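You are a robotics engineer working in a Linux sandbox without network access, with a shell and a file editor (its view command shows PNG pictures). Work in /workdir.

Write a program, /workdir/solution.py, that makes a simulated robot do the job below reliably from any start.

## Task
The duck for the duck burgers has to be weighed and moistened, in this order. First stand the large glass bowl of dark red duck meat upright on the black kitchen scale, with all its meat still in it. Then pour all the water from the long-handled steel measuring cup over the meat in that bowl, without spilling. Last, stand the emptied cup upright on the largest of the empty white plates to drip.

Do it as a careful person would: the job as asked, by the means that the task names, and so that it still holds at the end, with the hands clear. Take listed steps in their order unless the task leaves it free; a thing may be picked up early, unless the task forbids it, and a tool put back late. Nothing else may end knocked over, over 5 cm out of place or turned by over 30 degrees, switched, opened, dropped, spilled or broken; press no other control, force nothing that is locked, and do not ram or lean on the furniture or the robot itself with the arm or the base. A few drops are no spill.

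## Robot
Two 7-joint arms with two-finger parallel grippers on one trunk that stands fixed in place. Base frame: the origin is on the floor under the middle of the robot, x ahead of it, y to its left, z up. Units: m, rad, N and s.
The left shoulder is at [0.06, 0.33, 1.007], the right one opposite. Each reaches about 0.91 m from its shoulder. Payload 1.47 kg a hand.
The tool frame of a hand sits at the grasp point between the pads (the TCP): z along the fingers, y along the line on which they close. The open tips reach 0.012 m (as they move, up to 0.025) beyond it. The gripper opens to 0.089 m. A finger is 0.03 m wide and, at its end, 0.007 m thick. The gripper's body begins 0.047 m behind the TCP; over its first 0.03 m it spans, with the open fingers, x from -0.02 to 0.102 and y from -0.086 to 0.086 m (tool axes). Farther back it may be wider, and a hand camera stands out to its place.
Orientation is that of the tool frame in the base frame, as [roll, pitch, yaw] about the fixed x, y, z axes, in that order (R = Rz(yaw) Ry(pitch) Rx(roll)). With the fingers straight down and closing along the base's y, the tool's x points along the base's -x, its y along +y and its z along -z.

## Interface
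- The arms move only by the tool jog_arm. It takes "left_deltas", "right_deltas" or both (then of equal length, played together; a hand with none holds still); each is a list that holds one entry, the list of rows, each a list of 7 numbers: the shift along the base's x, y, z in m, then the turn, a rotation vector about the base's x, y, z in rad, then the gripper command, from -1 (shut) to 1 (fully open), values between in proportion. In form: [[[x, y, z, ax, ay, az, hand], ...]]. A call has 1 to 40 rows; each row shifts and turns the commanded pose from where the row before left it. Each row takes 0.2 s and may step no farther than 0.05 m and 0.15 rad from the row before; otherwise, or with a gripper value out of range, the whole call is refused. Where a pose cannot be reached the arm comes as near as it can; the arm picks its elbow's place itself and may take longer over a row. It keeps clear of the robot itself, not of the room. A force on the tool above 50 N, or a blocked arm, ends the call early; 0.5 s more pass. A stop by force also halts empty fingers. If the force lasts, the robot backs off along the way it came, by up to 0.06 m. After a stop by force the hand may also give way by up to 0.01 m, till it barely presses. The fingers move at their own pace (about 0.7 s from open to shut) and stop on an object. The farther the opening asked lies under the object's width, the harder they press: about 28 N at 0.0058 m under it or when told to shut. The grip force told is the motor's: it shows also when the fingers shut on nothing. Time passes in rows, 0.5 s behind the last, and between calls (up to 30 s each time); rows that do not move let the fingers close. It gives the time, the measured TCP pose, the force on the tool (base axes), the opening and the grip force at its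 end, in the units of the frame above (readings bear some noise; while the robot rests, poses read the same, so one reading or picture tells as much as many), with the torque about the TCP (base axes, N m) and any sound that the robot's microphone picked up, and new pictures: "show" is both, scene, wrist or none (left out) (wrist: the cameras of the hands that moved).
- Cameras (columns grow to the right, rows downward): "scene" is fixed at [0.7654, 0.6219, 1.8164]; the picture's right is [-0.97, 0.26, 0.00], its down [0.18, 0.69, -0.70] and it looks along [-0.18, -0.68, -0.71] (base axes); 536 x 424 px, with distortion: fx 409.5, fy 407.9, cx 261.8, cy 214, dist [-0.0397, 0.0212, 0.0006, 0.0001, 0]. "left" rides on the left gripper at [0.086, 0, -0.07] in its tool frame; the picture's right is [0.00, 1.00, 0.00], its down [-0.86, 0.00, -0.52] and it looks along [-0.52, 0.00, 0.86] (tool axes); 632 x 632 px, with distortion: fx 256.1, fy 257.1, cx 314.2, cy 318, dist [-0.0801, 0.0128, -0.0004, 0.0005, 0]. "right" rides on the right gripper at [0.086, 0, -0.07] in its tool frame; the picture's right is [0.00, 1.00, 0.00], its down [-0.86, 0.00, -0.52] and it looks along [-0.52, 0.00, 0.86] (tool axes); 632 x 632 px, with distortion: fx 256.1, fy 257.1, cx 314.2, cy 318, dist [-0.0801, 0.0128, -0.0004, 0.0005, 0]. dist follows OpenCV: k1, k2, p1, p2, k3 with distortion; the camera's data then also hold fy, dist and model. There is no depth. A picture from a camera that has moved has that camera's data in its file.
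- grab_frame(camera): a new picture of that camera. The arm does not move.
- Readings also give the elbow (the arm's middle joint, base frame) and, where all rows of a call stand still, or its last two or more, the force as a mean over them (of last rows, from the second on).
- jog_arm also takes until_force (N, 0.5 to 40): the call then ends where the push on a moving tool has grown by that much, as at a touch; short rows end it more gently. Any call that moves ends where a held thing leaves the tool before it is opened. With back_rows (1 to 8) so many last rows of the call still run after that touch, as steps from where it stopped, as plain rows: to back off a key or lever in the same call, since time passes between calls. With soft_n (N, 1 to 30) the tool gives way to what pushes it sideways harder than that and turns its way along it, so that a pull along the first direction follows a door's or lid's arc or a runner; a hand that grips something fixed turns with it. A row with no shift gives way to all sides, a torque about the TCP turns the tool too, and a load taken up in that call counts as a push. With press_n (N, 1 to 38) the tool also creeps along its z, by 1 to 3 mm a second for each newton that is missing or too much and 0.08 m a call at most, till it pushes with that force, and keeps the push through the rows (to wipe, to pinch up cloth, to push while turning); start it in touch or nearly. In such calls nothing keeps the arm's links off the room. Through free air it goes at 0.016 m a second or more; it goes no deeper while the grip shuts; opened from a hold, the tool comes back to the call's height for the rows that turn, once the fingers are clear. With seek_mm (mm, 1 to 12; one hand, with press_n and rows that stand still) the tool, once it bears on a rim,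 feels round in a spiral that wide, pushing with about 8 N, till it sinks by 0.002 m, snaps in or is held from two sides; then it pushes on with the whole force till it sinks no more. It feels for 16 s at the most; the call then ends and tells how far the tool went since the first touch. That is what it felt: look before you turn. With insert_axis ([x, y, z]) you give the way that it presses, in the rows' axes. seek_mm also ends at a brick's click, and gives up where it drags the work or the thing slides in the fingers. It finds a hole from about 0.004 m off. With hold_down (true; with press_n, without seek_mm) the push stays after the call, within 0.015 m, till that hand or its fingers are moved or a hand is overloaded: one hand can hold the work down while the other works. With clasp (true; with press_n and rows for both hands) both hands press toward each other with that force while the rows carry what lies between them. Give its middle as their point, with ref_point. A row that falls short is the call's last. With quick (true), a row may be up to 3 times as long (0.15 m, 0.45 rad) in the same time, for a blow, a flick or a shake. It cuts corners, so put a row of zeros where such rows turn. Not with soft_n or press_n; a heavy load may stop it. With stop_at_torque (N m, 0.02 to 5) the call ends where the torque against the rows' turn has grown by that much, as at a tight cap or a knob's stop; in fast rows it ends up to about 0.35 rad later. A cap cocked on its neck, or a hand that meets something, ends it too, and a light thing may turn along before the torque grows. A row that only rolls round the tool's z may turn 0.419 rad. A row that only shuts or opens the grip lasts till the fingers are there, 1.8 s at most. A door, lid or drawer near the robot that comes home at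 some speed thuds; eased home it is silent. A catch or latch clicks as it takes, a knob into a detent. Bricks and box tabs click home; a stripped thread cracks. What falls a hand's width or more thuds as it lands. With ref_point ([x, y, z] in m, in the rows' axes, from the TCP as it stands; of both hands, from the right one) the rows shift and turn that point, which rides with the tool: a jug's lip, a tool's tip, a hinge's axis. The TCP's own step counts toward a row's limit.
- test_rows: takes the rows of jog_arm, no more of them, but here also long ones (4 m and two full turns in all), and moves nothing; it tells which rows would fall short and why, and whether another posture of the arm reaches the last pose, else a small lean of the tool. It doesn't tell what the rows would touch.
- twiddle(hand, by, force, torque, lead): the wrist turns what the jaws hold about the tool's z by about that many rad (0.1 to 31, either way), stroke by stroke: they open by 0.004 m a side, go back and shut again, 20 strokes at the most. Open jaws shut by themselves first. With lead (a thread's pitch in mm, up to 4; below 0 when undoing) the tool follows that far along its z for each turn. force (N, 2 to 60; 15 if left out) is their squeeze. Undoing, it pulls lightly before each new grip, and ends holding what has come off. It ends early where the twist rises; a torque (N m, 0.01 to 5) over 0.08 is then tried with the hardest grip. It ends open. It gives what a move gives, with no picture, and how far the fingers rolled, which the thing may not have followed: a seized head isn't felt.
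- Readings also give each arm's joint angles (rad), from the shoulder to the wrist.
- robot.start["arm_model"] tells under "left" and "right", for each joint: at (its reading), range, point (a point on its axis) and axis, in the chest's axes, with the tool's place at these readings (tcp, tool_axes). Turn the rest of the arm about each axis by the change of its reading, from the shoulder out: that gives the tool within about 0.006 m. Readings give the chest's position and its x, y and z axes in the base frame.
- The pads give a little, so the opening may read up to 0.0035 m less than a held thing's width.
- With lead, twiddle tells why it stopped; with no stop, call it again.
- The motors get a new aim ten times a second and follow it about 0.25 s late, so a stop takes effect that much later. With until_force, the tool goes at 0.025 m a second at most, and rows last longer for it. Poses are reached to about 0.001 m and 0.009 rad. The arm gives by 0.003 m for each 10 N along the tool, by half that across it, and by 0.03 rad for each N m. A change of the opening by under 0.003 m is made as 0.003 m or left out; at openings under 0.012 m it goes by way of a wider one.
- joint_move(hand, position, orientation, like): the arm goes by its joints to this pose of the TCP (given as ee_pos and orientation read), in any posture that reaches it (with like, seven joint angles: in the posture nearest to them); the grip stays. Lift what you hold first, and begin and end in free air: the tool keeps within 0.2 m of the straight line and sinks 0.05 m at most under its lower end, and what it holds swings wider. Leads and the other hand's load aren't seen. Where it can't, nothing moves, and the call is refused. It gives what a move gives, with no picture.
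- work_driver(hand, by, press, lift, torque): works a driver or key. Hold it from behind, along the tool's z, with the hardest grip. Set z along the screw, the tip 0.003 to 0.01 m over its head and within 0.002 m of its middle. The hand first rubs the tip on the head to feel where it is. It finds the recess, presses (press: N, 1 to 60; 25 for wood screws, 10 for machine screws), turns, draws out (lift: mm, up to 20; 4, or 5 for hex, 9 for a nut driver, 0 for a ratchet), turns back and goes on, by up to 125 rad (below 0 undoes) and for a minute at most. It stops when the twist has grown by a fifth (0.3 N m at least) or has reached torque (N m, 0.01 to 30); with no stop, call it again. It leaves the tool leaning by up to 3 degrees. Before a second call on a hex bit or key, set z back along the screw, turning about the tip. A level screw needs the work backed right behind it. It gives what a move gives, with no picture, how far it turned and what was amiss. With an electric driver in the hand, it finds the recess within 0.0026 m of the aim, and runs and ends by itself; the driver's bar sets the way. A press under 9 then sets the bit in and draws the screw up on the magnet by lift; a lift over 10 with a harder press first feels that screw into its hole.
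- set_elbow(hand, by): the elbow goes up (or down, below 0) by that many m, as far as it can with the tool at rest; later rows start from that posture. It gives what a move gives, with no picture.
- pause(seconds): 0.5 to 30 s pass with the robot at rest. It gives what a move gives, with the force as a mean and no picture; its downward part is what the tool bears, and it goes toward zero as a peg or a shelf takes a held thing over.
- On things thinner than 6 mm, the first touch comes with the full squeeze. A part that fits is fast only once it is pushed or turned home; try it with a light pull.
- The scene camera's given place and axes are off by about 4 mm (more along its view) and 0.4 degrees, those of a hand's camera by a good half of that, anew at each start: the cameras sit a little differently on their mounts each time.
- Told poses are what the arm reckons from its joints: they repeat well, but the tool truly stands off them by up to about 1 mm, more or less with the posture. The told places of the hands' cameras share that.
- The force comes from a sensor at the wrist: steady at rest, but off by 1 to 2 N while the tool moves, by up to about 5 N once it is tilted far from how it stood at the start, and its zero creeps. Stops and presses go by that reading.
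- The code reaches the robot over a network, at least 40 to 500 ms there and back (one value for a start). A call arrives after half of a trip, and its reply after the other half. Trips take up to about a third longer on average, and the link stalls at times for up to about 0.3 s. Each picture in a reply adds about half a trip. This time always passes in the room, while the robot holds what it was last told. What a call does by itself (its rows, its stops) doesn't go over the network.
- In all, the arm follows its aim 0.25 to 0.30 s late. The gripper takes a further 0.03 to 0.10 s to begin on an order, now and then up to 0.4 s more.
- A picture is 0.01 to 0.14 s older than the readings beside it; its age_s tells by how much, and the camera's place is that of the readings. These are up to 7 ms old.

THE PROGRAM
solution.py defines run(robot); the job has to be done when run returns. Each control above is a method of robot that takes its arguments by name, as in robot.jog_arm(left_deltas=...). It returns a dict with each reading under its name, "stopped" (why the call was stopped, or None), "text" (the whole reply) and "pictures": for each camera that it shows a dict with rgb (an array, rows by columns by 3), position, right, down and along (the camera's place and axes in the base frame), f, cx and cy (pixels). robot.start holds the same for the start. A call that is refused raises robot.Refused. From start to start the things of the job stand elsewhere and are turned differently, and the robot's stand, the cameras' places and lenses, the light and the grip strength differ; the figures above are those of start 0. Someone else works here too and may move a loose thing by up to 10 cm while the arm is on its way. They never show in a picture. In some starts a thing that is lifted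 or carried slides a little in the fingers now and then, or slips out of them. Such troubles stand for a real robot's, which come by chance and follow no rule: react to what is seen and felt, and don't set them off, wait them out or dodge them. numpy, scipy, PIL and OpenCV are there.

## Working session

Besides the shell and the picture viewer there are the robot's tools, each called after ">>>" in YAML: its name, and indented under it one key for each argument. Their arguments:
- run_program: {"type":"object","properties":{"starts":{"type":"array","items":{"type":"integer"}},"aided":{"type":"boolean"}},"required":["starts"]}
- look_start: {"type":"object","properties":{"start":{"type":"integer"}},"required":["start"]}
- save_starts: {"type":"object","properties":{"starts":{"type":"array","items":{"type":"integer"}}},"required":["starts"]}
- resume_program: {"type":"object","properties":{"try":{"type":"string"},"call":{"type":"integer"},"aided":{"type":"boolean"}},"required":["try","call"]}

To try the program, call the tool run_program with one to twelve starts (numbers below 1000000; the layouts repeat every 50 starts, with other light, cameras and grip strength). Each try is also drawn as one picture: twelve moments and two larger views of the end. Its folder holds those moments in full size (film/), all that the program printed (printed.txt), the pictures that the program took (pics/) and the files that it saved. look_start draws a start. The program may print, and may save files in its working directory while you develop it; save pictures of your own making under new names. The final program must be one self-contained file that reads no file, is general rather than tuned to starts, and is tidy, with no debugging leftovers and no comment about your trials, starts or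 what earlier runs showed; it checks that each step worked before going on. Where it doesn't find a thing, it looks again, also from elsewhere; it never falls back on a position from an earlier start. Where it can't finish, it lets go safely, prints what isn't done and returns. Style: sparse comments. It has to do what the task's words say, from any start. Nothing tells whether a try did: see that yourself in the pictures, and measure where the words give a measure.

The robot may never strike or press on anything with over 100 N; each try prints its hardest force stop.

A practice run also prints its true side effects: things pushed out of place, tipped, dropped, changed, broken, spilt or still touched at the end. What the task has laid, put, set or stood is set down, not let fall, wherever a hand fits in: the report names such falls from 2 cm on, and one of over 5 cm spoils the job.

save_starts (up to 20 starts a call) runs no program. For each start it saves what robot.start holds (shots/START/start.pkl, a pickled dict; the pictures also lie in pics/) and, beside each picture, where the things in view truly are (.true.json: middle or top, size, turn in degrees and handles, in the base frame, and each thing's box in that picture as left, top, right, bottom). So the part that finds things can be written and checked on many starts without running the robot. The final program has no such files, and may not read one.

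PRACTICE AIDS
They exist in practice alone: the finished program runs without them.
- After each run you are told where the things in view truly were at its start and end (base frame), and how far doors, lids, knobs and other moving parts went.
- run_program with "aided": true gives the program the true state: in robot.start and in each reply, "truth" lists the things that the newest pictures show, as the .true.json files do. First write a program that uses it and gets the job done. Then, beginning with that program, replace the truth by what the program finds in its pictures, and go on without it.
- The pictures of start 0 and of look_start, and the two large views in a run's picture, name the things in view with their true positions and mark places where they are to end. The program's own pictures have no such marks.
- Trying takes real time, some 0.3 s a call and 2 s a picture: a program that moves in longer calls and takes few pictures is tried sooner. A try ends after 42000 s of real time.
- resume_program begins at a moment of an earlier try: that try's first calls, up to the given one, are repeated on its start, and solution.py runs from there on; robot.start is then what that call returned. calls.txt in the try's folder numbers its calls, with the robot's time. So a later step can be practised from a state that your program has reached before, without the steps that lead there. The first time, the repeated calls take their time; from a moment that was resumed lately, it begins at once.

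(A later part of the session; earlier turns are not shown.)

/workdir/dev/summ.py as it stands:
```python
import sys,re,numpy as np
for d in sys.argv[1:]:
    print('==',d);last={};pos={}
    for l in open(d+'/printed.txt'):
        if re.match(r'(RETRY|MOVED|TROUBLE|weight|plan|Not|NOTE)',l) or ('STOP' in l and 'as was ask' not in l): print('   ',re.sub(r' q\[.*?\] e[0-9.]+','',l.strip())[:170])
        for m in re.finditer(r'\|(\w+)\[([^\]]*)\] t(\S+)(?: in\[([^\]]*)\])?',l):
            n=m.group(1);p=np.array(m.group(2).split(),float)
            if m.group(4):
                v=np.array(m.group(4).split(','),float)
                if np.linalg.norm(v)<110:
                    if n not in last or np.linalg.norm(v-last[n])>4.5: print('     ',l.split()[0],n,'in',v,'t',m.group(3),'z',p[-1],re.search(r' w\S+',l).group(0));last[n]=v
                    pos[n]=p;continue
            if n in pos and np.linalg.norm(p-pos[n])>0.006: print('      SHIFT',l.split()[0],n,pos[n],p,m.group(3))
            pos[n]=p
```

>>> run_program:
  starts: [45,46,47,48,49,37,42]
  aided: true

```text
start 45: the program ran to its end; ended at 194 s after 98 calls; force stops 0; side effects: none; picture: runs/017_start45/film.png
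truly, at the start (base frame, m): large glass bowl middle [0.92, -0.219, 0.968], turned 90.0 degrees; kitchen scale pan top [0.617, 0.265, 0.948], turned 90.0 degrees; measuring cup middle [0.648, -0.007, 0.956], turned 0.0 degrees; side plate top [0.85, 0.11, 0.936], turned 90.0 degrees; tomato ketchup bottle flip lid middle [0.565, 0.44, 1.13], turned to -0.0 degrees (shut 0.0, open 150.0); tomato ketchup bottle middle [0.565, 0.44, 1.028], turned 90.0 degrees; kitchen scale middle [0.635, 0.265, 0.939], turned 90.0 degrees
truly, at the end (base frame, m): large glass bowl middle [0.62, 0.27, 0.986], turned 127.0 degrees; kitchen scale pan top [0.617, 0.265, 0.948], turned 90.0 degrees; measuring cup middle [0.894, 0.118, 0.962], turned 12.0 degrees; side plate top [0.85, 0.11, 0.936], turned 90.0 degrees; tomato ketchup bottle flip lid middle [0.565, 0.44, 1.13], turned to -0.0 degrees (shut 0.0, open 150.0); duck meat piece middle [0.592, 0.25, 0.991]; tomato ketchup bottle middle [0.565, 0.44, 1.028], turned 90.0 degrees; duck meat piece middle [0.649, 0.289, 0.989]; duck meat piece middle [0.619, 0.27, 0.966]; kitchen scale middle [0.635, 0.265, 0.939], turned 90.0 degrees; kitchen scale tare button middle [0.721, 0.32, 0.949], slid to -0.0 (shut 0.0, open 0.002); mild mustard bottle middle [0.56, 0.54, 1.022], turned 90.0 degrees; bun heel middle [0.83, 0.304, 0.938]
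truly, parts that move: tomato ketchup bottle flip lid turns from 0 (shut) to 150 (open) degrees: -0 at the start, -0 to -0 on the way, -0 at the end; scoop thumb lever turns from 0 (shut) to 12 (open) degrees: -0 at the start, -0 to -0 on the way, -0 at the end; kitchen scale tare button slides from 0 (shut) to 2 (open) mm: -0 at the start, -0 to -0 on the way, -0 at the end
31] yaw0 err[1, 2]
  191.0 jog_a l p[0.528 0.28 1.127] q[-0.3 -0.6 0.4 2.5 0.6 0.4 -0.4] e1.28 w0.0887 g0.1 f[0.0 0.0 -0.5]
  pic 38 left g/advance/inspect_bowl/inspect
  see bowl 0.87 [0.621, 0.271, 0.948] yaw0 err[1, 1]
  meat 905
  pic 39 left g/advance/glance
  see cup 1.03 [0.863, 0.104, 0.927] yaw13 err[12, -5]
  194.4 jog_a l p[0.528 0.28 1.23] q[-0.4 -0.6 0.4 2.2 0.4 0.7 -0.3] e1.28 w0.0887 g0.1 f[-0.2 0.3 -0.4]
The bowl is on the scale, the water is poured and the cup is on the plate.

start 46: the program ran to its end; ended at 188 s after 108 calls; force stops 0; side effects: spilled 11 ml or g; something was spilt; picture: runs/017_start46/film.png
truly, at the start (base frame, m): large glass bowl middle [0.77, -0.219, 0.968], turned 90.0 degrees; kitchen scale pan top [0.467, 0.265, 0.948], turned 90.0 degrees; measuring cup middle [0.479, 0.059, 0.956], turned 40.0 degrees; side plate top [0.7, 0.11, 0.936], turned 90.0 degrees; tomato ketchup bottle flip lid middle [0.415, 0.44, 1.13], turned to -0.0 degrees (shut 0.0, open 150.0); kitchen scale middle [0.485, 0.265, 0.939], turned 90.0 degrees; half burger wrapper middle [0.536, -0.679, 0.947], its own corners [[0.534, -0.664, 0.934], [0.544, -0.667, 0.936], [0.548, -0.711, 0.93], [0.542, -0.713, 0.93]], 39% lying open; tomato ketchup bottle middle [0.415, 0.44, 1.028], turned 90.0 degrees; beef burger half middle [0.539, -0.704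, 0.948]
truly, at the end (base frame, m): large glass bowl middle [0.47, 0.263, 0.986], turned 166.0 degrees; kitchen scale pan top [0.467, 0.265, 0.948], turned 90.0 degrees; measuring cup middle [0.72, 0.147, 0.962], turned 61.0 degrees; side plate top [0.7, 0.11, 0.936], turned 90.0 degrees; tomato ketchup bottle flip lid middle [0.415, 0.44, 1.13], turned to -0.0 degrees (shut 0.0, open 150.0); duck meat piece middle [0.468, 0.228, 0.991]; duck meat piece middle [0.48, 0.296, 0.99]; duck meat piece middle [0.474, 0.263, 0.966]; kitchen scale middle [0.485, 0.265, 0.939], turned 90.0 degrees; tomato ketchup bottle middle [0.415, 0.44, 1.028], turned 90.0 degrees; mild mustard bottle middle [0.41, 0.54, 1.022], turned 90.0 degrees; kitchen scale tare button middle [0.571, 0.32, 0.949], slid to -0.0 (shut 0.0, open 0.002); salt shaker middle [0.41, 0.64, 0.974], turned 90.0 degrees; pepper mill middle [0.41, 0.72, 1.02], turned 90.0 degrees; bun heel middle [0.68, 0.304, 0.938]; side plate middle [0.7, 0.11, 0.94], turned 90.0 degrees
truly, parts that move: tomato ketchup bottle flip lid turns from 0 (shut) to 150 (open) degrees: -0 at the start, -0 to -0 on the way, -0 at the end; scoop thumb lever turns from 0 (shut) to 12 (open) degrees: -0 at the start, -0 to -0 on the way, -0 at the end; kitchen scale tare button slides from 0 (shut) to 2 (open) mm: -0 at the start, -0 to -0 on the way, -0 at the end
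 0.4 2.0 0.0 0.3 -0.0] e1.30 w0.0888 g0.1 f[-0.7 -0.5 0.8]
  pic 43 right g/advance/inspect_bowl/inspect
  see bowl 0.92 [0.469, 0.263, 0.953] yaw0 err[-1, 0]
  meat 1000
  pic 44 right g/advance/glance
  see cup 1.05 [0.707, 0.108, 0.932] yaw62 err[8, -1]
  187.9 jog_a r p[0.418 0.185 1.231] q[0.6 -0.0 0.4 1.8 0.0 0.6 -0.0] e1.30 w0.0888 g0.1 f[-0.7 -0.7 0.6]
Note: the cup slipped out of the fingers and may have spilt.
The bowl is on the scale, the water is poured and the cup is on the plate.

start 47: the program ran to its end; ended at 173 s after 96 calls; force stops 0; side effects: none; picture: runs/017_start47/film.png
truly, at the start (base frame, m): large glass bowl middle [0.77, -0.219, 0.968], turned 90.0 degrees; kitchen scale pan top [0.467, 0.265, 0.948], turned 90.0 degrees; measuring cup middle [0.445, -0.002, 0.956], turned 123.0 degrees; side plate top [0.7, 0.11, 0.936], turned 90.0 degrees; tomato ketchup bottle flip lid middle [0.415, 0.44, 1.13], turned to -0.0 degrees (shut 0.0, open 150.0); half burger wrapper middle [0.536, -0.679, 0.947], its own corners [[0.534, -0.664, 0.934], [0.544, -0.667, 0.936], [0.548, -0.711, 0.93], [0.542, -0.713, 0.93]], 39% lying open; kitchen scale middle [0.485, 0.265, 0.939], turned 90.0 degrees; beef burger half middle [0.539, -0.704, 0.948]; tomato ketchup bottle middle [0.415, 0.44, 1.028], turned 90.0 degrees
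truly, at the end (base frame, m): large glass bowl middle [0.469, 0.269, 0.986], turned 174.0 degrees; kitchen scale pan top [0.467, 0.265, 0.948], turned 90.0 degrees; measuring cup middle [0.667, 0.134, 0.962], turned 143.0 degrees; side plate top [0.7, 0.11, 0.936], turned 90.0 degrees; tomato ketchup bottle flip lid middle [0.415, 0.44, 1.13], turned to -0.0 degrees (shut 0.0, open 150.0); duck meat piece middle [0.464, 0.235, 0.991]; duck meat piece middle [0.474, 0.303, 0.989]; tomato ketchup bottle middle [0.415, 0.44, 1.028], turned 90.0 degrees; duck meat piece middle [0.468, 0.268, 0.966]; kitchen scale middle [0.485, 0.265, 0.939], turned 90.0 degrees; kitchen scale tare button middle [0.571, 0.32, 0.949], slid to -0.0 (shut 0.0, open 0.002); mild mustard bottle middle [0.41, 0.54, 1.022], turned 90.0 degrees; bun heel middle [0.68, 0.304, 0.938]; processor start key middle [0.725, -0.599, 1.044], slid to -0.0 (shut 0.0, open 0.002); half burger wrapper middle [0.536, -0.679, 0.947], its own corners [[0.534, -0.664, 0.934], [0.544, -0.667, 0.936], [0.548, -0.711, 0.93], [0.542, -0.713, 0.93]], 39% lying open
truly, parts that move: tomato ketchup bottle flip lid turns from 0 (shut) to 150 (open) degrees: -0 at the start, -0 to -0 on the way, -0 at the end; scoop thumb lever turns from 0 (shut) to 12 (open) degrees: -0 at the start, -0 to -0 on the way, -0 at the end; kitchen scale tare button slides from 0 (shut) to 2 (open) mm: -0 at the start, -0 to -0 on the way, -0 at the end; processor start key slides from 0 (shut) to 2 (open) mm: -0 at the start, -0 to -0 on the way, -0 at the end
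] yaw0 err[-1, -1]
  170.5 jog_a l p[0.374 0.284 1.127] q[0.1 -1.3 0.0 2.8 0.0 0.7 0.0] e1.15 w0.0888 g0.1 f[-0.2 -0.2 0.8]
  pic 36 left g/advance/inspect_bowl/inspect
  see bowl 0.89 [0.468, 0.268, 0.947] yaw0 err[-1, -1]
  meat 931
  pic 37 left g/advance/glance
  see cup 0.94 [0.71, 0.104, 0.927] yaw144 err[8, -4]
  173.4 jog_a l p[0.375 0.283 1.231] q[0.1 -1.1 0.0 2.5 0.0 0.9 0.0] e1.18 w0.0888 g0.1 f[0.2 -0.1 0.7]
The bowl is on the scale, the water is poured and the cup is on the plate.

start 48: the program ran to its end; ended at 164 s after 90 calls; force stops 0; side effects: none; picture: runs/017_start48/film.png
truly, at the start (base frame, m): large glass bowl middle [0.922, -0.288, 0.968], turned -178.0 degrees; kitchen scale pan top [0.617, 0.165, 0.948], turned 90.0 degrees; measuring cup middle [0.6, -0.083, 0.956], turned 171.0 degrees; side plate top [0.823, -0.072, 0.936], turned -174.0 degrees; tomato ketchup bottle flip lid middle [0.565, 0.34, 1.13], turned to -0.0 degrees (shut 0.0, open 150.0)
truly, at the end (base frame, m): large glass bowl middle [0.619, 0.166, 0.986], turned -169.0 degrees; kitchen scale pan top [0.617, 0.165, 0.948], turned 90.0 degrees; measuring cup middle [0.779, -0.076, 0.962], turned -178.0 degrees; side plate top [0.823, -0.072, 0.936], turned -175.0 degrees; duck meat piece middle [0.626, 0.133, 0.991]; tomato ketchup bottle flip lid middle [0.565, 0.34, 1.13], turned to -0.0 degrees (shut 0.0, open 150.0); duck meat piece middle [0.615, 0.201, 0.989]; duck meat piece middle [0.619, 0.166, 0.966]; kitchen scale middle [0.635, 0.165, 0.939], turned 90.0 degrees; tomato ketchup bottle middle [0.565, 0.34, 1.028], turned 90.0 degrees; kitchen scale tare button middle [0.721, 0.22, 0.949], slid to -0.0 (shut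 0.0, open 0.002); mild mustard bottle middle [0.56, 0.44, 1.022], turned 90.0 degrees; pepper mill middle [0.56, 0.62, 1.02], turned 90.0 degrees; salt shaker middle [0.56, 0.54, 0.974], turned 90.0 degrees; bun heel middle [0.83, 0.204, 0.938]; side plate middle [0.823, -0.072, 0.94], turned -175.0 degrees
truly, parts that move: tomato ketchup bottle flip lid turns from 0 (shut) to 150 (open) degrees: -0 at the start, -0 to -0 on the way, -0 at the end; scoop thumb lever turns from 0 (shut) to 12 (open) degrees: -0 at the start, -0 to -0 on the way, -0 at the end; kitchen scale tare button slides from 0 (shut) to 2 (open) mm: -0 at the start, -0 to -0 on the way, -0 at the end
yaw0 err[-1, 0]
  161.4 jog_a r p[0.548 0.103 1.127] q[-0.3 0.1 1.1 1.9 -0.3 0.3 0.2] e1.29 w0.0887 g0.0 f[0.1 -0.4 0.0]
  pic 37 right g/advance/inspect_bowl/inspect
  see bowl 0.91 [0.619, 0.166, 0.95] yaw0 err[0, 0]
  meat 941
  pic 38 right g/advance/glance
  see cup 0.98 [0.827, -0.081, 0.928] yaw-178 err[4, -7]
  164.3 jog_a r p[0.548 0.103 1.23] q[-0.4 0.1 1.1 1.7 -0.2 0.6 0.1] e1.30 w0.0887 g0.2 f[0.0 -0.1 -0.3]
The bowl is on the scale, the water is poured and the cup is on the plate.

start 49: the program ran to its end; ended at 216 s after 129 calls; force stops 0; side effects: none; picture: runs/017_start49/film.png
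truly, at the start (base frame, m): large glass bowl middle [0.92, -0.269, 0.968], turned 90.0 degrees; kitchen scale pan top [0.617, 0.215, 0.948], turned 90.0 degrees; measuring cup middle [0.604, -0.048, 0.956], turned -113.0 degrees; side plate top [0.84, 0.007, 0.936], turned -95.0 degrees; tomato ketchup bottle flip lid middle [0.565, 0.39, 1.13], turned to -0.0 degrees (shut 0.0, open 150.0); tomato ketchup bottle middle [0.565, 0.39, 1.028], turned 90.0 degrees; kitchen scale middle [0.635, 0.215, 0.939], turned 90.0 degrees
truly, at the end (base frame, m): large glass bowl middle [0.626, 0.215, 0.986], turned 144.0 degrees; kitchen scale pan top [0.617, 0.215, 0.948], turned 90.0 degrees; measuring cup middle [0.853, -0.032, 0.962], turned -75.0 degrees; side plate top [0.84, 0.007, 0.936], turned -95.0 degrees; tomato ketchup bottle flip lid middle [0.565, 0.39, 1.13], turned to -0.0 degrees (shut 0.0, open 150.0); duck meat piece middle [0.606, 0.186, 0.991]; tomato ketchup bottle middle [0.565, 0.39, 1.028], turned 90.0 degrees; duck meat piece middle [0.647, 0.242, 0.989]; duck meat piece middle [0.625, 0.215, 0.966]; kitchen scale middle [0.635, 0.215, 0.939], turned 90.0 degrees; kitchen scale tare button middle [0.721, 0.27, 0.949], slid to -0.0 (shut 0.0, open 0.002); mild mustard bottle middle [0.56, 0.49, 1.022], turned 90.0 degrees; bun heel middle [0.83, 0.254, 0.938]; salt shaker middle [0.56, 0.59, 0.974], turned 90.0 degrees; steel turner middle [0.735, 0.585, 0.939], turned 90.0 degrees
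truly, parts that move: tomato ketchup bottle flip lid turns from 0 (shut) to 150 (open) degrees: -0 at the start, -0 to -0 on the way, -0 at the end; scoop thumb lever turns from 0 (shut) to 12 (open) degrees: -0 at the start, -0 to -0 on the way, -0 at the end; kitchen scale tare button slides from 0 (shut) to 2 (open) mm: -0 at the start, -0 to -0 on the way, -0 at the end
0.5 -0.1 2.5 -0.1 0.3 0.1] e1.29 w0.0885 g0.1 f[0.3 -0.5 0.5]
  pic 48 left g/advance/inspect_bowl/inspect
  see bowl 0.92 [0.629, 0.213, 0.944] yaw0 err[3, -2]
  meat 864
  pic 49 left g/advance/glance
  see cup 1.04 [0.849, 0.003, 0.926] yaw-76 err[8, -7]
  215.8 jog_a l p[0.544 0.244 1.23] q[0.3 -0.5 -0.1 2.2 -0.1 0.6 0.1] e1.29 w0.0885 g0.1 f[0.2 -0.6 0.2]
Note: the cup slipped out of the fingers and may have spilt.
The bowl is on the scale, the water is poured and the cup is on the plate.

start 37: the program ran to its end; ended at 200 s after 99 calls; force stops 0; side effects: none; picture: runs/017_start37/film.png
truly, at the start (base frame, m): large glass bowl middle [0.92, -0.198, 0.968], turned -177.0 degrees; kitchen scale pan top [0.617, 0.265, 0.948], turned 90.0 degrees; measuring cup middle [0.615, 0.058, 0.956], turned -33.0 degrees; side plate top [0.836, 0.054, 0.936], turned -8.0 degrees; tomato ketchup bottle flip lid middle [0.565, 0.44, 1.13], turned to -0.0 degrees (shut 0.0, open 150.0); kitchen scale middle [0.635, 0.265, 0.939], turned 90.0 degrees; tomato ketchup bottle middle [0.565, 0.44, 1.028], turned 90.0 degrees; half burger wrapper middle [0.686, -0.679, 0.947], its own corners [[0.684, -0.664, 0.934], [0.694, -0.667, 0.936], [0.698, -0.711, 0.93], [0.692, -0.713, 0.93]], 39% lying open; beef burger half middle [0.689, -0.704, 0.948]; beef burger half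 middle [0.69, -0.738, 0.948]
truly, at the end (base frame, m): large glass bowl middle [0.622, 0.27, 0.986], turned -171.0 degrees; kitchen scale pan top [0.617, 0.265, 0.948], turned 90.0 degrees; measuring cup middle [0.87, 0.029, 0.962], turned -38.0 degrees; side plate top [0.836, 0.054, 0.936], turned -8.0 degrees; tomato ketchup bottle flip lid middle [0.565, 0.44, 1.13], turned to -0.0 degrees (shut 0.0, open 150.0); duck meat piece middle [0.621, 0.304, 0.989]; duck meat piece middle [0.626, 0.236, 0.991]; tomato ketchup bottle middle [0.565, 0.44, 1.028], turned 90.0 degrees; duck meat piece middle [0.622, 0.269, 0.966]; kitchen scale middle [0.635, 0.265, 0.939], turned 90.0 degrees; kitchen scale tare button middle [0.721, 0.32, 0.949], slid to -0.0 (shut 0.0, open 0.002); mild mustard bottle middle [0.56, 0.54, 1.022], turned 90.0 degrees; bun heel middle [0.83, 0.304, 0.938]; salt shaker middle [0.56, 0.64, 0.974], turned 90.0 degrees
truly, parts that move: tomato ketchup bottle flip lid turns from 0 (shut) to 150 (open) degrees: -0 at the start, -0 to -0 on the way, -0 at the end; scoop thumb lever turns from 0 (shut) to 12 (open) degrees: -0 at the start, -0 to -0 on the way, -0 at the end; kitchen scale tare button slides from 0 (shut) to 2 (open) mm: -0 at the start, -0 to -0 on the way, -0 at the end
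yaw0 err[1, -1]
  195.9 jog_a l p[0.528 0.281 1.126] q[0.1 -0.6 -0.0 2.5 -0.0 0.3 0.0] e1.28 w0.0888 g0.1 f[0.4 0.0 -0.1]
  pic 37 left g/advance/inspect_bowl/inspect
  see bowl 0.87 [0.622, 0.269, 0.949] yaw0 err[0, -1]
  meat 930
  pic 38 left g/advance/glance
  see cup 1.03 [0.851, 0.046, 0.928] yaw-39 err[15, -10]
  199.6 jog_a l p[0.529 0.28 1.23] q[0.1 -0.6 -0.0 2.2 -0.0 0.6 0.0] e1.28 w0.0888 g0.0 f[0.1 0.0 -0.3]
The bowl is on the scale, the water is poured and the cup is on the plate.

start 42: the program ran to its end; ended at 184 s after 98 calls; force stops 0; side effects: none; picture: runs/017_start42/film.png
truly, at the start (base frame, m): large glass bowl middle [0.92, -0.219, 0.968], turned 90.0 degrees; kitchen scale pan top [0.617, 0.265, 0.948], turned 90.0 degrees; measuring cup middle [0.583, 0.024, 0.956], turned -48.0 degrees; side plate top [0.819, 0.001, 0.936], turned -79.0 degrees; tomato ketchup bottle flip lid middle [0.565, 0.44, 1.13], turned to -0.0 degrees (shut 0.0, open 150.0); tomato ketchup bottle middle [0.565, 0.44, 1.028], turned 90.0 degrees; kitchen scale middle [0.635, 0.265, 0.939], turned 90.0 degrees
truly, at the end (base frame, m): large glass bowl middle [0.618, 0.269, 0.986], turned 128.0 degrees; kitchen scale pan top [0.617, 0.265, 0.948], turned 90.0 degrees; measuring cup middle [0.84, -0.035, 0.962], turned -58.0 degrees; side plate top [0.819, 0.001, 0.936], turned -79.0 degrees; tomato ketchup bottle flip lid middle [0.565, 0.44, 1.13], turned to -0.0 degrees (shut 0.0, open 150.0); duck meat piece middle [0.59, 0.249, 0.991]; duck meat piece middle [0.646, 0.289, 0.989]; tomato ketchup bottle middle [0.565, 0.44, 1.028], turned 90.0 degrees; duck meat piece middle [0.617, 0.27, 0.966]; kitchen scale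 middle [0.635, 0.265, 0.939], turned 90.0 degrees; kitchen scale tare button middle [0.721, 0.32, 0.949], slid to -0.0 (shut 0.0, open 0.002); mild mustard bottle middle [0.56, 0.54, 1.022], turned 90.0 degrees; bun heel middle [0.83, 0.304, 0.938]; salt shaker middle [0.56, 0.64, 0.974], turned 90.0 degrees
truly, parts that move: tomato ketchup bottle flip lid turns from 0 (shut) to 150 (open) degrees: -0 at the start, -0 to -0 on the way, -0 at the end; scoop thumb lever turns from 0 (shut) to 12 (open) degrees: -0 at the start, -0 to -0 on the way, -0 at the end; kitchen scale tare button slides from 0 (shut) to 2 (open) mm: -0 at the start, -0 to -0 on the way, -0 at the end
 yaw0 err[-1, 0]
  180.4 jog_a l p[0.533 0.28 1.126] q[0.1 -0.6 0.0 2.5 0.1 0.3 -0.0] e1.28 w0.0889 g0.1 f[-0.3 0.4 0.1]
  pic 38 left g/advance/inspect_bowl/inspect
  see bowl 0.84 [0.616, 0.268, 0.951] yaw0 err[-2, -1]
  meat 906
  pic 39 left g/advance/glance
  see cup 1.01 [0.828, -0.012, 0.927] yaw-59 err[11, -14]
  183.6 jog_a l p[0.532 0.28 1.23] q[0.1 -0.6 0.0 2.2 0.0 0.6 -0.0] e1.28 w0.0889 g0.0 f[-0.4 0.2 0.0]
The bowl is on the scale, the water is poured and the cup is on the plate.
```

```bash
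cd /workdir && python3 dev/summ.py runs/017_*
```

```text
== runs/017_start37
    plan right c2.3 az42 lean47 z0.991
    plan right c2.3 az42 lean47 z0.991
      52.4 bowl in [-31.  54.  38.] t 0 z 0.988  w0.008
    plan left c2.0 az-14 lean44 z0.966 lip63 to-6
    plan left c3.9 az-15 lean44 z0.966 lip63 to-6
      117.9 cup in [22. 13. 36.] t 0 z 0.956  w0.0792
== runs/017_start42
    plan right c1.6 az8 lean54 z0.991
    plan right c1.6 az8 lean54 z0.991
      44.3 bowl in [-36. -56.  36.] t 1 z 0.969  w0.0082
    plan left c2.0 az-14 lean50 z0.966 lip80 to-7
    plan left c4.0 az-14 lean50 z0.966 lip80 to-7
      106.8 cup in [15. 24. 34.] t 0 z 0.956  w0.0792
== runs/017_start45
    plan right c1.6 az8 lean54 z0.991
    plan right c1.6 az8 lean54 z0.991
      45.6 bowl in [-39. -55.  32.] t 1 z 0.968  w0.0093
    plan left c2.3 az-18 lean50 z0.966 lip-63 to24
    plan left c4.4 az-18 lean50 z0.966 lip-63 to24
      115.7 cup in [ 18. -11.  38.] t 0 z 0.976  w0.0792
== runs/017_start46
    plan right c0.6 az-23 lean47 z0.991
    plan right c0.6 az-23 lean47 z0.991
      42.0 bowl in [-30.  55.  39.] t 0 z 0.968  w0.0079
      51.5 bowl in [-39.  55.  42.] t 3 z 1.045  w0.0084
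    plan right c2.1 az38 lean44 z0.966 lip-62 to55
    plan right c4.4 az39 lean44 z0.966 lip-62 to55
      89.8 cup in [24. -1. 38.] t 0 z 0.956  w0.0775
      91.5 cup in [12.  2. 48.] t 0 z 0.961  w0.0785
    NOTE slid
    96.5 jog_a r p[0.441 0.081 1.109] w0.06 g0.1 f[-0.9 -0.2 0.8] |cup[0.407 0.114 0.959] t1 STOP stopped in row 9 (right hand): the held thing left the tool; the commanded p
      SHIFT 96.5 cup [0.474 0.106 0.961] [0.407 0.114 0.959] 1
    RETRY advance the right arm was stopped on its way
      SHIFT 98.1 cup [0.407 0.114 0.959] [0.412 0.111 0.956] 0
    plan right c2.0 az45 lean44 z0.966 lip-63 to55
    plan right c4.1 az45 lean44 z0.966 lip-63 to70
      114.9 cup in [ 23. -15.  37.] t 0 z 0.956  w0.0785
      155.0 cup in [ 28. -17.  35.] t 48 z 1.065  w0.0775
    Note: the cup slipped out of the fingers and may have spilt.
== runs/017_start47
    plan right c0.5 az-28 lean47 z0.991
    plan right c0.5 az-28 lean47 z0.991
      41.9 bowl in [-31.  56.  37.] t 0 z 0.987  w0.0078
    plan left c2.7 az-41 lean43 z0.968 lip-209 to37
    plan left c4.8 az-41 lean43 z0.968 lip-209 to37
      100.0 cup in [-37. -12. -17.] t 0 z 0.956  w0.0792
== runs/017_start48
    plan right c1.9 az42 lean47 z0.991
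    plan right c1.9 az42 lean47 z0.991
      45.0 bowl in [-29.  55.  38.] t 0 z 0.968  w0.0081
    plan right c2.6 az6 lean43 z0.968 lip-119 to27
    plan right c4.5 az6 lean43 z0.968 lip-119 to27
      92.8 cup in [-36. -11. -17.] t 0 z 0.975  w0.079
== runs/017_start49
    plan right c1.7 az-8 lean54 z0.991
    plan right c1.7 az-8 lean54 z0.991
      42.2 bowl in [-36.  53.  29.] t 1 z 0.968  w0.0095
    plan left c2.9 az-61 lean50 z0.966 lip95 to-11
    plan left c5.2 az-62 lean50 z0.966 lip112 to4
      103.1 cup in [ 7. 32. 26.] t 0 z 0.956  w0.0776
      104.7 cup in [-4. 33. 43.] t 0 z 0.956  w0.0784
    NOTE slid
    108.7 jog_a l p[0.618 0.008 1.045] w0.0599 g0.1 f[0.2 -0.8 0.6] |cup[0.606 -0.033 0.956] t0 STOP stopped in row 5 (left hand): the held thing left the tool; the commanded
    RETRY advance the left arm was stopped on its way
    plan left c3.1 az-59 lean50 z0.966 lip95 to-11
    plan left c5.4 az-59 lean50 z0.966 lip112 to4
      134.0 cup in [ 8. 32. 27.] t 0 z 0.956  w0.0776
    NOTE slid
    Note: the cup slipped out of the fingers and may have spilt.
```

```bash
cd /workdir && awk '/plan left c2.9/,/^  16[0-9]/' runs/017_start49/printed.txt | cut -c1-260 | head -90
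```

```text
plan left c2.9 az-61 lean50 z0.966 lip95 to-11
  79.8 jog_a r p[0.546 -0.054 1.23] q[0.5 -0.3 0.0 2.0 0.0 0.6 -0.0] e1.30 w0.0888 g0.1 f[0.2 -0.2 -0.5]
  test every row is in reach
  84.1 jog_a r p[0.4 -0.5 1.336] q[0.4 -0.9 -0.6 1.9 -0.0 1.2 -0.6] e1.22 w0.0888 g0.1 f[-0.1 -0.1 -0.5]
  85.6 joint r p[0.4 -0.5 1.337] q[-0.2 -0.6 -0.4 1.8 0.5 1.3 -1.0] e1.27 w0.0888 g0.0 f[0.1 0.0 -0.7]
  test every row is in reach
  90.2 jog_a l p[0.606 0.026 1.23] q[0.2 0.1 0.1 1.6 0.7 0.9 -1.0] e1.30 w0.0888 g0.0 f[0.4 -0.7 0.5]
  91.8 joint l p[0.606 0.026 1.23] q[-0.4 0.1 0.8 1.6 0.6 0.9 -0.9] e1.30 w0.0888 g0.0 f[0.3 -0.7 0.4]
  93.8 jog_a l p[0.604 0.026 1.084] q[-0.3 0.1 0.8 1.9 0.9 0.6 -1.3] e1.30 w0.0888 g0.0 f[0.2 -0.3 0.5]
  pic 14 left pour/pick/reach_for/look_again
  see cup 1.06 [0.62, -0.011, 0.924] yaw-111 err[-1, -3]
  96.0 jog_a l p[0.602 0.023 1.023] q[-0.3 0.2 0.8 2.0 1.0 0.4 -1.4] e1.29 w0.0888 g0.1 f[0.1 -0.8 0.6]
  pic 15 left pour/pick/reach_for/look_again
  see cup 1.04 [0.619, -0.011, 0.928] yaw-112 err[-2, -3]
plan left c5.2 az-62 lean50 z0.966 lip112 to4
  test every row is in reach
  101.1 jog_a l p[0.62 -0.012 0.966] q[-0.2 0.4 0.8 2.0 0.9 0.3 -1.5] e1.26 w0.0888 g0.0 f[0.4 -0.7 0.3]
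  pic 16 left advance/pour/pick/reach_for
  inhand cup 3mm 0deg
  103.1 jog_a l p[0.62 -0.012 0.967] q[-0.2 0.4 0.8 2.0 0.9 0.3 -1.5] e1.26 w0.0776 g28.0 f[-0.2 -0.2 0.9] |cup[0.603 -0.048 0.956] t0 in[7, 32, 26]
  104.7 jog_a l p[0.62 -0.011 0.987] q[-0.2 0.4 0.8 1.9 0.9 0.3 -1.4] e1.27 w0.0784 g27.2 f[-0.4 -0.9 1.0] |cup[0.604 -0.054 0.956] t0 in[-4, 33, 43]
  pic 17 left pour/pick/g/check_grip
  inhand cup 23mm 4deg
NOTE slid
  pic 18 left g/advance/pour/glance
  see bowl 0.06 [0.617, 0.057, 0.938] yaw0 err[-9, -158] MISS
  pic 19 right g/advance/pour/glance
  see bowl 0.26 [0.577, 0.326, 0.956] yaw0 err[-49, 111] MISS
  pic 20 scene g/advance/pour/glance
  see bowl 1.00 [0.635, 0.21, 0.958] yaw0 err[9, -5]
  107.2 jog_a l p[0.619 0.01 0.987] q[-0.3 0.3 0.8 2.0 1.0 0.2 -1.4] e1.28 w0.0784 g27.5 f[0.5 -0.2 0.5] |cup[0.609 -0.035 0.956] t0 in[-4, 33, 44]
  108.7 jog_a l p[0.618 0.008 1.045] q[-0.2 0.2 0.8 2.0 0.8 0.3 -1.2] e1.29 w0.0599 g0.1 f[0.2 -0.8 0.6] |cup[0.606 -0.033 0.956] t0 STOP stopped in row 5 (left hand): the held thing left the tool; the commanded pose is now the measured one
RETRY advance the left arm was stopped on its way
  110.2 pause l p[0.618 0.008 1.045] q[-0.2 0.2 0.8 2.0 0.8 0.3 -1.2] e1.29 w0.0599 g0.2 f[0.3 -0.8 0.5]
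  112.8 jog_a l p[0.592 0.047 1.114] q[-0.3 -0.1 0.7 2.0 0.9 0.6 -1.2] e1.30 w0.0599 g0.0 f[0.1 -0.5 0.5]
  114.9 jog_a l p[0.538 0.052 1.109] q[-0.4 -0.4 0.9 2.3 0.8 0.3 -0.6] e1.29 w0.0888 g0.0 f[0.4 -0.7 0.4]
  pic 21 left g/advance/pour/inspect
  see cup 1.04 [0.621, 0.005, 0.926] yaw-109 err[1, -3]
  pic 22 left g/advance/pour/glance
  see plate 0.96 [0.841, 0.005, 0.928] yaw0 err[1, -2]
plan left c3.1 az-59 lean50 z0.966 lip95 to-11
  119.1 jog_a l p[0.538 0.051 1.23] q[-0.5 -0.5 0.8 2.0 0.7 0.7 -0.5] e1.28 w0.0888 g0.0 f[0.5 -0.8 0.6]
  test every row is in reach
  121.4 jog_a l p[0.602 0.037 1.23] q[-0.4 0.0 0.8 1.6 0.7 0.9 -0.9] e1.30 w0.0888 g0.0 f[-0.1 -0.7 0.7]
  123.0 joint l p[0.601 0.038 1.23] q[-0.4 0.0 0.8 1.6 0.7 0.9 -1.0] e1.30 w0.0888 g0.0 f[0.2 -0.8 0.4]
  125.0 jog_a l p[0.601 0.037 1.082] q[-0.3 0.0 0.8 2.0 0.9 0.6 -1.3] e1.30 w0.0888 g0.1 f[0.5 -0.7 0.4]
  pic 23 left pour/pick/reach_for/look_again
  see cup 1.06 [0.62, 0.005, 0.925] yaw-108 err[0, -4]
  127.1 jog_a l p[0.6 0.037 1.024] q[-0.3 0.1 0.8 2.1 1.0 0.4 -1.4] e1.29 w0.0888 g0.0 f[0.6 -0.6 0.3]
  pic 24 left pour/pick/reach_for/look_again
  see cup 1.04 [0.62, 0.004, 0.927] yaw-109 err[0, -4]
plan left c5.4 az-59 lean50 z0.966 lip112 to4
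  test every row is in reach
  132.2 jog_a l p[0.62 0.004 0.967] q[-0.2 0.4 0.8 2.0 1.0 0.2 -1.5] e1.27 w0.0888 g0.2 f[0.3 -0.6 0.5]
  pic 25 left advance/pour/pick/reach_for
  inhand cup 3mm 1deg
  134.0 jog_a l p[0.62 0.005 0.967] q[-0.2 0.4 0.8 2.0 1.0 0.2 -1.5] e1.27 w0.0776 g28.2 f[0.2 -0.3 1.0] |cup[0.606 -0.034 0.956] t0 in[8, 32, 27]
  135.6 jog_a l p[0.62 0.005 0.986] q[-0.2 0.3 0.7 2.0 0.9 0.3 -1.4] e1.27 w0.0776 g27.7 f[0.4 -0.6 -1.2] |cup[0.606 -0.034 0.976] t0 in[8, 32, 26]
  pic 26 left pour/pick/g/check_grip
  inhand cup 3mm 0deg
  pic 27 left g/advance/pour/glance
  see bowl 0.07 [0.615, 0.06, 0.939] yaw0 err[-11, -155] MISS
  pic 28 right g/advance/pour/glance
  see bowl 0.29 [0.566, 0.337, 0.957] yaw0 err[-60, 122] MISS
  pic 29 scene g/advance/pour/glance
  see bowl 1.00 [0.635, 0.211, 0.958] yaw0 err[9, -4]
  138.3 jog_a l p[0.62 0.004 0.986] q[-0.2 0.3 0.7 2.0 0.9 0.3 -1.4] e1.27 w0.0776 g27.6 f[0.3 -0.6 -0.8] |cup[0.606 -0.034 0.975] t0 in[8, 32, 27]
  140.9 jog_a l p[0.62 0.005 1.102] q[-0.2 0.1 0.7 1.8 0.7 0.5 -1.1] e1.29 w0.0776 g28.2 f[0.5 -0.8 -1.0] |cup[0.606 -0.034 1.091] t0 in[8, 32, 27]
  144.5 jog_a l p[0.615 0.18 1.103] q[-0.8 -0.3 1.0 2.2 -0.1 0.3 0.5] e1.29 w0.0776 g27.4 f[0.7 -0.4 -1.4] |cup[0.643 0.15 1.092] t0 in[9, 32, 27]
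  pic 30 left advance/pour/g/check_grip
  inhand cup 3mm 1deg
  148.0 jog_a l p[0.626 0.174 1.088] q[-1.0 -0.3 1.2 2.1 -0.0 0.4 0.9] e1.29 w0.0776 g28.0 f[0.6 -0.4 -1.2] |cup[0.662 0.151 1.084] t20 in[9, 33, 27]
  pic 31 left pour/tilt/g/check_grip
  inhand cup 5mm 1deg
  pic 32 left g/advance/pour/glance
  see bowl 0.68 [0.637, 0.228, 0.94] yaw0 err[11, 13]
  155.1 jog_a l p[0.653 0.194 1.083] q[-1.3 -0.3 1.5 2.1 0.1 0.3 1.5] e1.29 w0.0776 g28.4 f[0.7 -0.4 -0.9] |cup[0.696 0.193 1.089] t50 in[9, 33, 26]
  pic 33 left pour/tilt/g/check_grip
  inhand cup 5mm 4deg
  160.5 jog_a l p[0.652 0.212 1.093] q[-1.2 -0.4 1.5 2.3 0.4 -0.1 1.8] e1.28 w0.0776 g28.6 f[0.6 -0.5 -0.4] |cup[0.689 0.229 1.108] t80 in[8, 33, 27]
```

```bash
cd /workdir && awk '/plan right c2.1/,/^  16[0-9]/' runs/017_start46/printed.txt | cut -c1-260 | head -70
```

```text
plan right c2.1 az38 lean44 z0.966 lip-62 to55
  80.5 jog_a r p[0.418 0.011 1.087] q[0.4 -0.4 0.3 2.4 0.2 0.4 0.0] e1.29 w0.0888 g0.0 f[-0.7 -0.4 0.8]
  pic 14 right pour/pick/reach_for/look_again
  see cup 1.04 [0.445, 0.032, 0.932] yaw38 err[-1, 1]
  82.8 jog_a r p[0.417 0.01 1.027] q[0.4 -0.4 0.4 2.6 0.1 0.2 0.0] e1.30 w0.0888 g0.1 f[-0.8 -0.1 0.9]
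  pic 15 right pour/pick/reach_for/look_again
  see cup 1.05 [0.445, 0.031, 0.934] yaw39 err[-1, 0]
plan right c4.4 az39 lean44 z0.966 lip-62 to55
  test every row is in reach
  88.0 jog_a r p[0.446 0.032 0.966] q[0.1 -0.1 0.6 2.5 -0.0 -0.1 0.1] e1.30 w0.0888 g0.0 f[-0.7 -0.2 0.7]
  pic 16 right advance/pour/pick/reach_for
  inhand cup 5mm 1deg
  89.8 jog_a r p[0.446 0.032 0.967] q[0.1 -0.1 0.6 2.5 -0.0 -0.1 0.1] e1.30 w0.0775 g27.9 f[-0.5 -0.6 1.4] |cup[0.479 0.06 0.956] t0 in[24, -1, 38]
  91.5 jog_a r p[0.445 0.032 0.987] q[0.3 -0.2 0.5 2.5 0.1 0.0 0.1] e1.30 w0.0785 g28.1 f[-0.8 -0.4 -0.6] |cup[0.479 0.057 0.961] t0 in[12, 2, 48]
  pic 17 right pour/pick/g/check_grip
  inhand cup 11mm 1deg
NOTE slid
  pic 18 right g/advance/pour/glance
  see bowl 0.58 [0.463, 0.256, 0.953] yaw0 err[-7, -7]
  94.2 jog_a r p[0.441 0.08 0.987] q[0.0 -0.1 0.8 2.4 -0.2 0.0 0.3] e1.30 w0.0785 g28.2 f[-0.7 -0.6 -0.7] |cup[0.474 0.106 0.961] t0 in[12, 3, 48]
  96.5 jog_a r p[0.441 0.081 1.109] q[0.3 -0.2 0.5 2.2 0.1 0.4 -0.0] e1.30 w0.06 g0.1 f[-0.9 -0.2 0.8] |cup[0.407 0.114 0.959] t1 STOP stopped in row 9 (right hand): the held thing left the tool; the commanded pose is now the measured one
RETRY advance the right arm was stopped on its way
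  98.1 pause r p[0.441 0.081 1.109] q[0.3 -0.2 0.5 2.2 0.1 0.4 -0.0] e1.30 w0.06 g0.0 f[-0.9 -0.2 0.9] |cup[0.412 0.111 0.956] t0
  99.7 jog_a r p[0.375 0.01 1.108] q[0.6 -0.6 0.3 2.6 0.4 0.3 -0.3] e1.28 w0.0888 g0.1 f[-0.8 -0.2 0.8]
  pic 19 right g/advance/pour/inspect
  see cup 0.92 [0.392, 0.072, 0.934] yaw63 err[-2, 0]
  101.7 jog_a r p[0.331 -0.001 1.11] q[0.6 -0.8 0.3 2.7 0.5 0.4 -0.3] e1.25 w0.0888 g0.0 f[-0.9 -0.3 0.7]
  pic 20 right g/advance/pour/inspect
  see cup 0.98 [0.392, 0.072, 0.934] yaw63 err[-2, 0]
  pic 21 right g/advance/pour/glance
  see plate 0.94 [0.698, 0.109, 0.935] yaw0 err[-2, -1]
plan right c2.0 az45 lean44 z0.966 lip-63 to55
  105.4 jog_a r p[0.367 0.047 1.087] q[0.4 -0.5 0.5 2.5 0.3 0.4 -0.1] e1.29 w0.0888 g0.0 f[-0.9 -0.2 0.8]
  pic 22 right pour/pick/reach_for/look_again
  see cup 0.97 [0.392, 0.072, 0.933] yaw63 err[-1, 1]
  107.5 jog_a r p[0.368 0.048 1.027] q[0.4 -0.4 0.5 2.6 0.4 0.2 -0.1] e1.29 w0.0888 g0.0 f[-1.0 -0.1 1.1]
  pic 23 right pour/pick/reach_for/look_again
  see cup 0.94 [0.392, 0.071, 0.93] yaw63 err[-2, 0]
plan right c4.1 az45 lean44 z0.966 lip-63 to70
  test every row is in reach
  112.8 jog_a r p[0.391 0.072 0.966] q[0.1 -0.2 0.8 2.6 0.2 -0.1 0.0] e1.30 w0.0888 g0.2 f[-0.8 0.0 1.1]
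  pic 24 right advance/pour/pick/reach_for
  inhand cup 4mm 1deg
  114.9 jog_a r p[0.392 0.071 0.966] q[0.1 -0.2 0.8 2.6 0.2 -0.1 0.0] e1.30 w0.0785 g27.7 f[-1.1 -0.5 1.2] |cup[0.411 0.112 0.956] t0 in[23, -15, 37]
  116.6 jog_a r p[0.392 0.071 0.987] q[0.2 -0.2 0.7 2.5 0.2 0.0 -0.0] e1.30 w0.0785 g27.8 f[-0.8 -0.3 -0.6] |cup[0.411 0.112 0.976] t0 in[23, -16, 37]
  pic 25 right pour/pick/g/check_grip
  inhand cup 4mm 0deg
  pic 26 right g/advance/pour/glance
  see bowl 0.71 [0.474, 0.272, 0.943] yaw0 err[4, 9]
  118.7 jog_a r p[0.392 0.071 0.987] q[0.2 -0.2 0.7 2.5 0.2 0.0 -0.0] e1.30 w0.0785 g28.6 f[-0.7 -0.4 -0.6]
  121.3 jog_a r p[0.391 0.071 1.101] q[0.3 -0.4 0.5 2.3 0.3 0.4 -0.1] e1.29 w0.0785 g27.9 f[-0.7 -0.2 -0.5] |cup[0.411 0.111 1.091] t0 in[23, -15, 37]
  125.0 jog_a r p[0.438 0.256 1.101] q[0.4 0.3 0.6 1.7 0.0 0.5 -0.3] e1.27 w0.0785 g28.1 f[-0.7 -0.5 -1.0] |cup[0.438 0.301 1.091] t0 in[24, -15, 37]
  pic 27 right advance/pour/g/check_grip
  inhand cup 5mm 4deg
  128.4 jog_a r p[0.431 0.269 1.09] q[0.6 0.4 0.5 1.4 -0.1 0.8 0.3] e1.25 w0.0785 g28.2 f[-0.5 -0.5 -1.1] |cup[0.443 0.311 1.073] t20 in[24, -15, 37]
  pic 28 right pour/tilt/g/check_grip
  inhand cup 5mm 0deg
  pic 29 right g/advance/pour/glance
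  see bowl 0.88 [0.473, 0.262, 0.949] yaw0 err[3, -1]
  137.1 jog_a r p[0.446 0.289 1.083] q[0.8 0.5 0.3 1.3 -0.0 0.8 1.2] e1.24 w0.0785 g27.8 f[-0.7 -0.5 -0.9] |cup[0.479 0.314 1.061] t50 in[24, -15, 37]
  pic 30 right pour/tilt/g/check_grip
  inhand cup 4mm 3deg
  143.2 jog_a r p[0.465 0.283 1.091] q[0.7 0.4 0.4 1.6 0.4 0.3 1.5] e1.26 w0.0785 g27.6 f[-1.2 -0.6 -0.6] |cup[0.502 0.302 1.07] t80 in[24, -15, 37]
  pic 31 right pour/tilt/g/check_grip
  inhand cup 4mm 1deg
  148.2 jog_a r p[0.472 0.264 1.109] q[-0.0 0.9 1.4 1.8 0.6 -0.4 1.0] e1.19 w0.0785 g27.2 f[-1.3 -0.6 -0.5] |cup[0.51 0.287 1.093] t110 in[24, -15, 37]
  pic 32 right pour/tilt/g/check_grip
  inhand cup 3mm 2deg
  151.2 pause r p[0.472 0.264 1.109] q[-0.0 0.9 1.4 1.8 0.6 -0.4 1.0] e1.19 w0.0785 g27.9 f[-1.3 -0.5 -0.3]
  155.0 jog_a r p[0.445 0.289 1.084] q[0.8 0.5 0.2 1.3 0.0 0.8 1.2] e1.24 w0.0775 g27.8 f[-0.7 -0.5 -0.1] |cup[0.482 0.314 1.065] t48 in[28, -17, 35]
```

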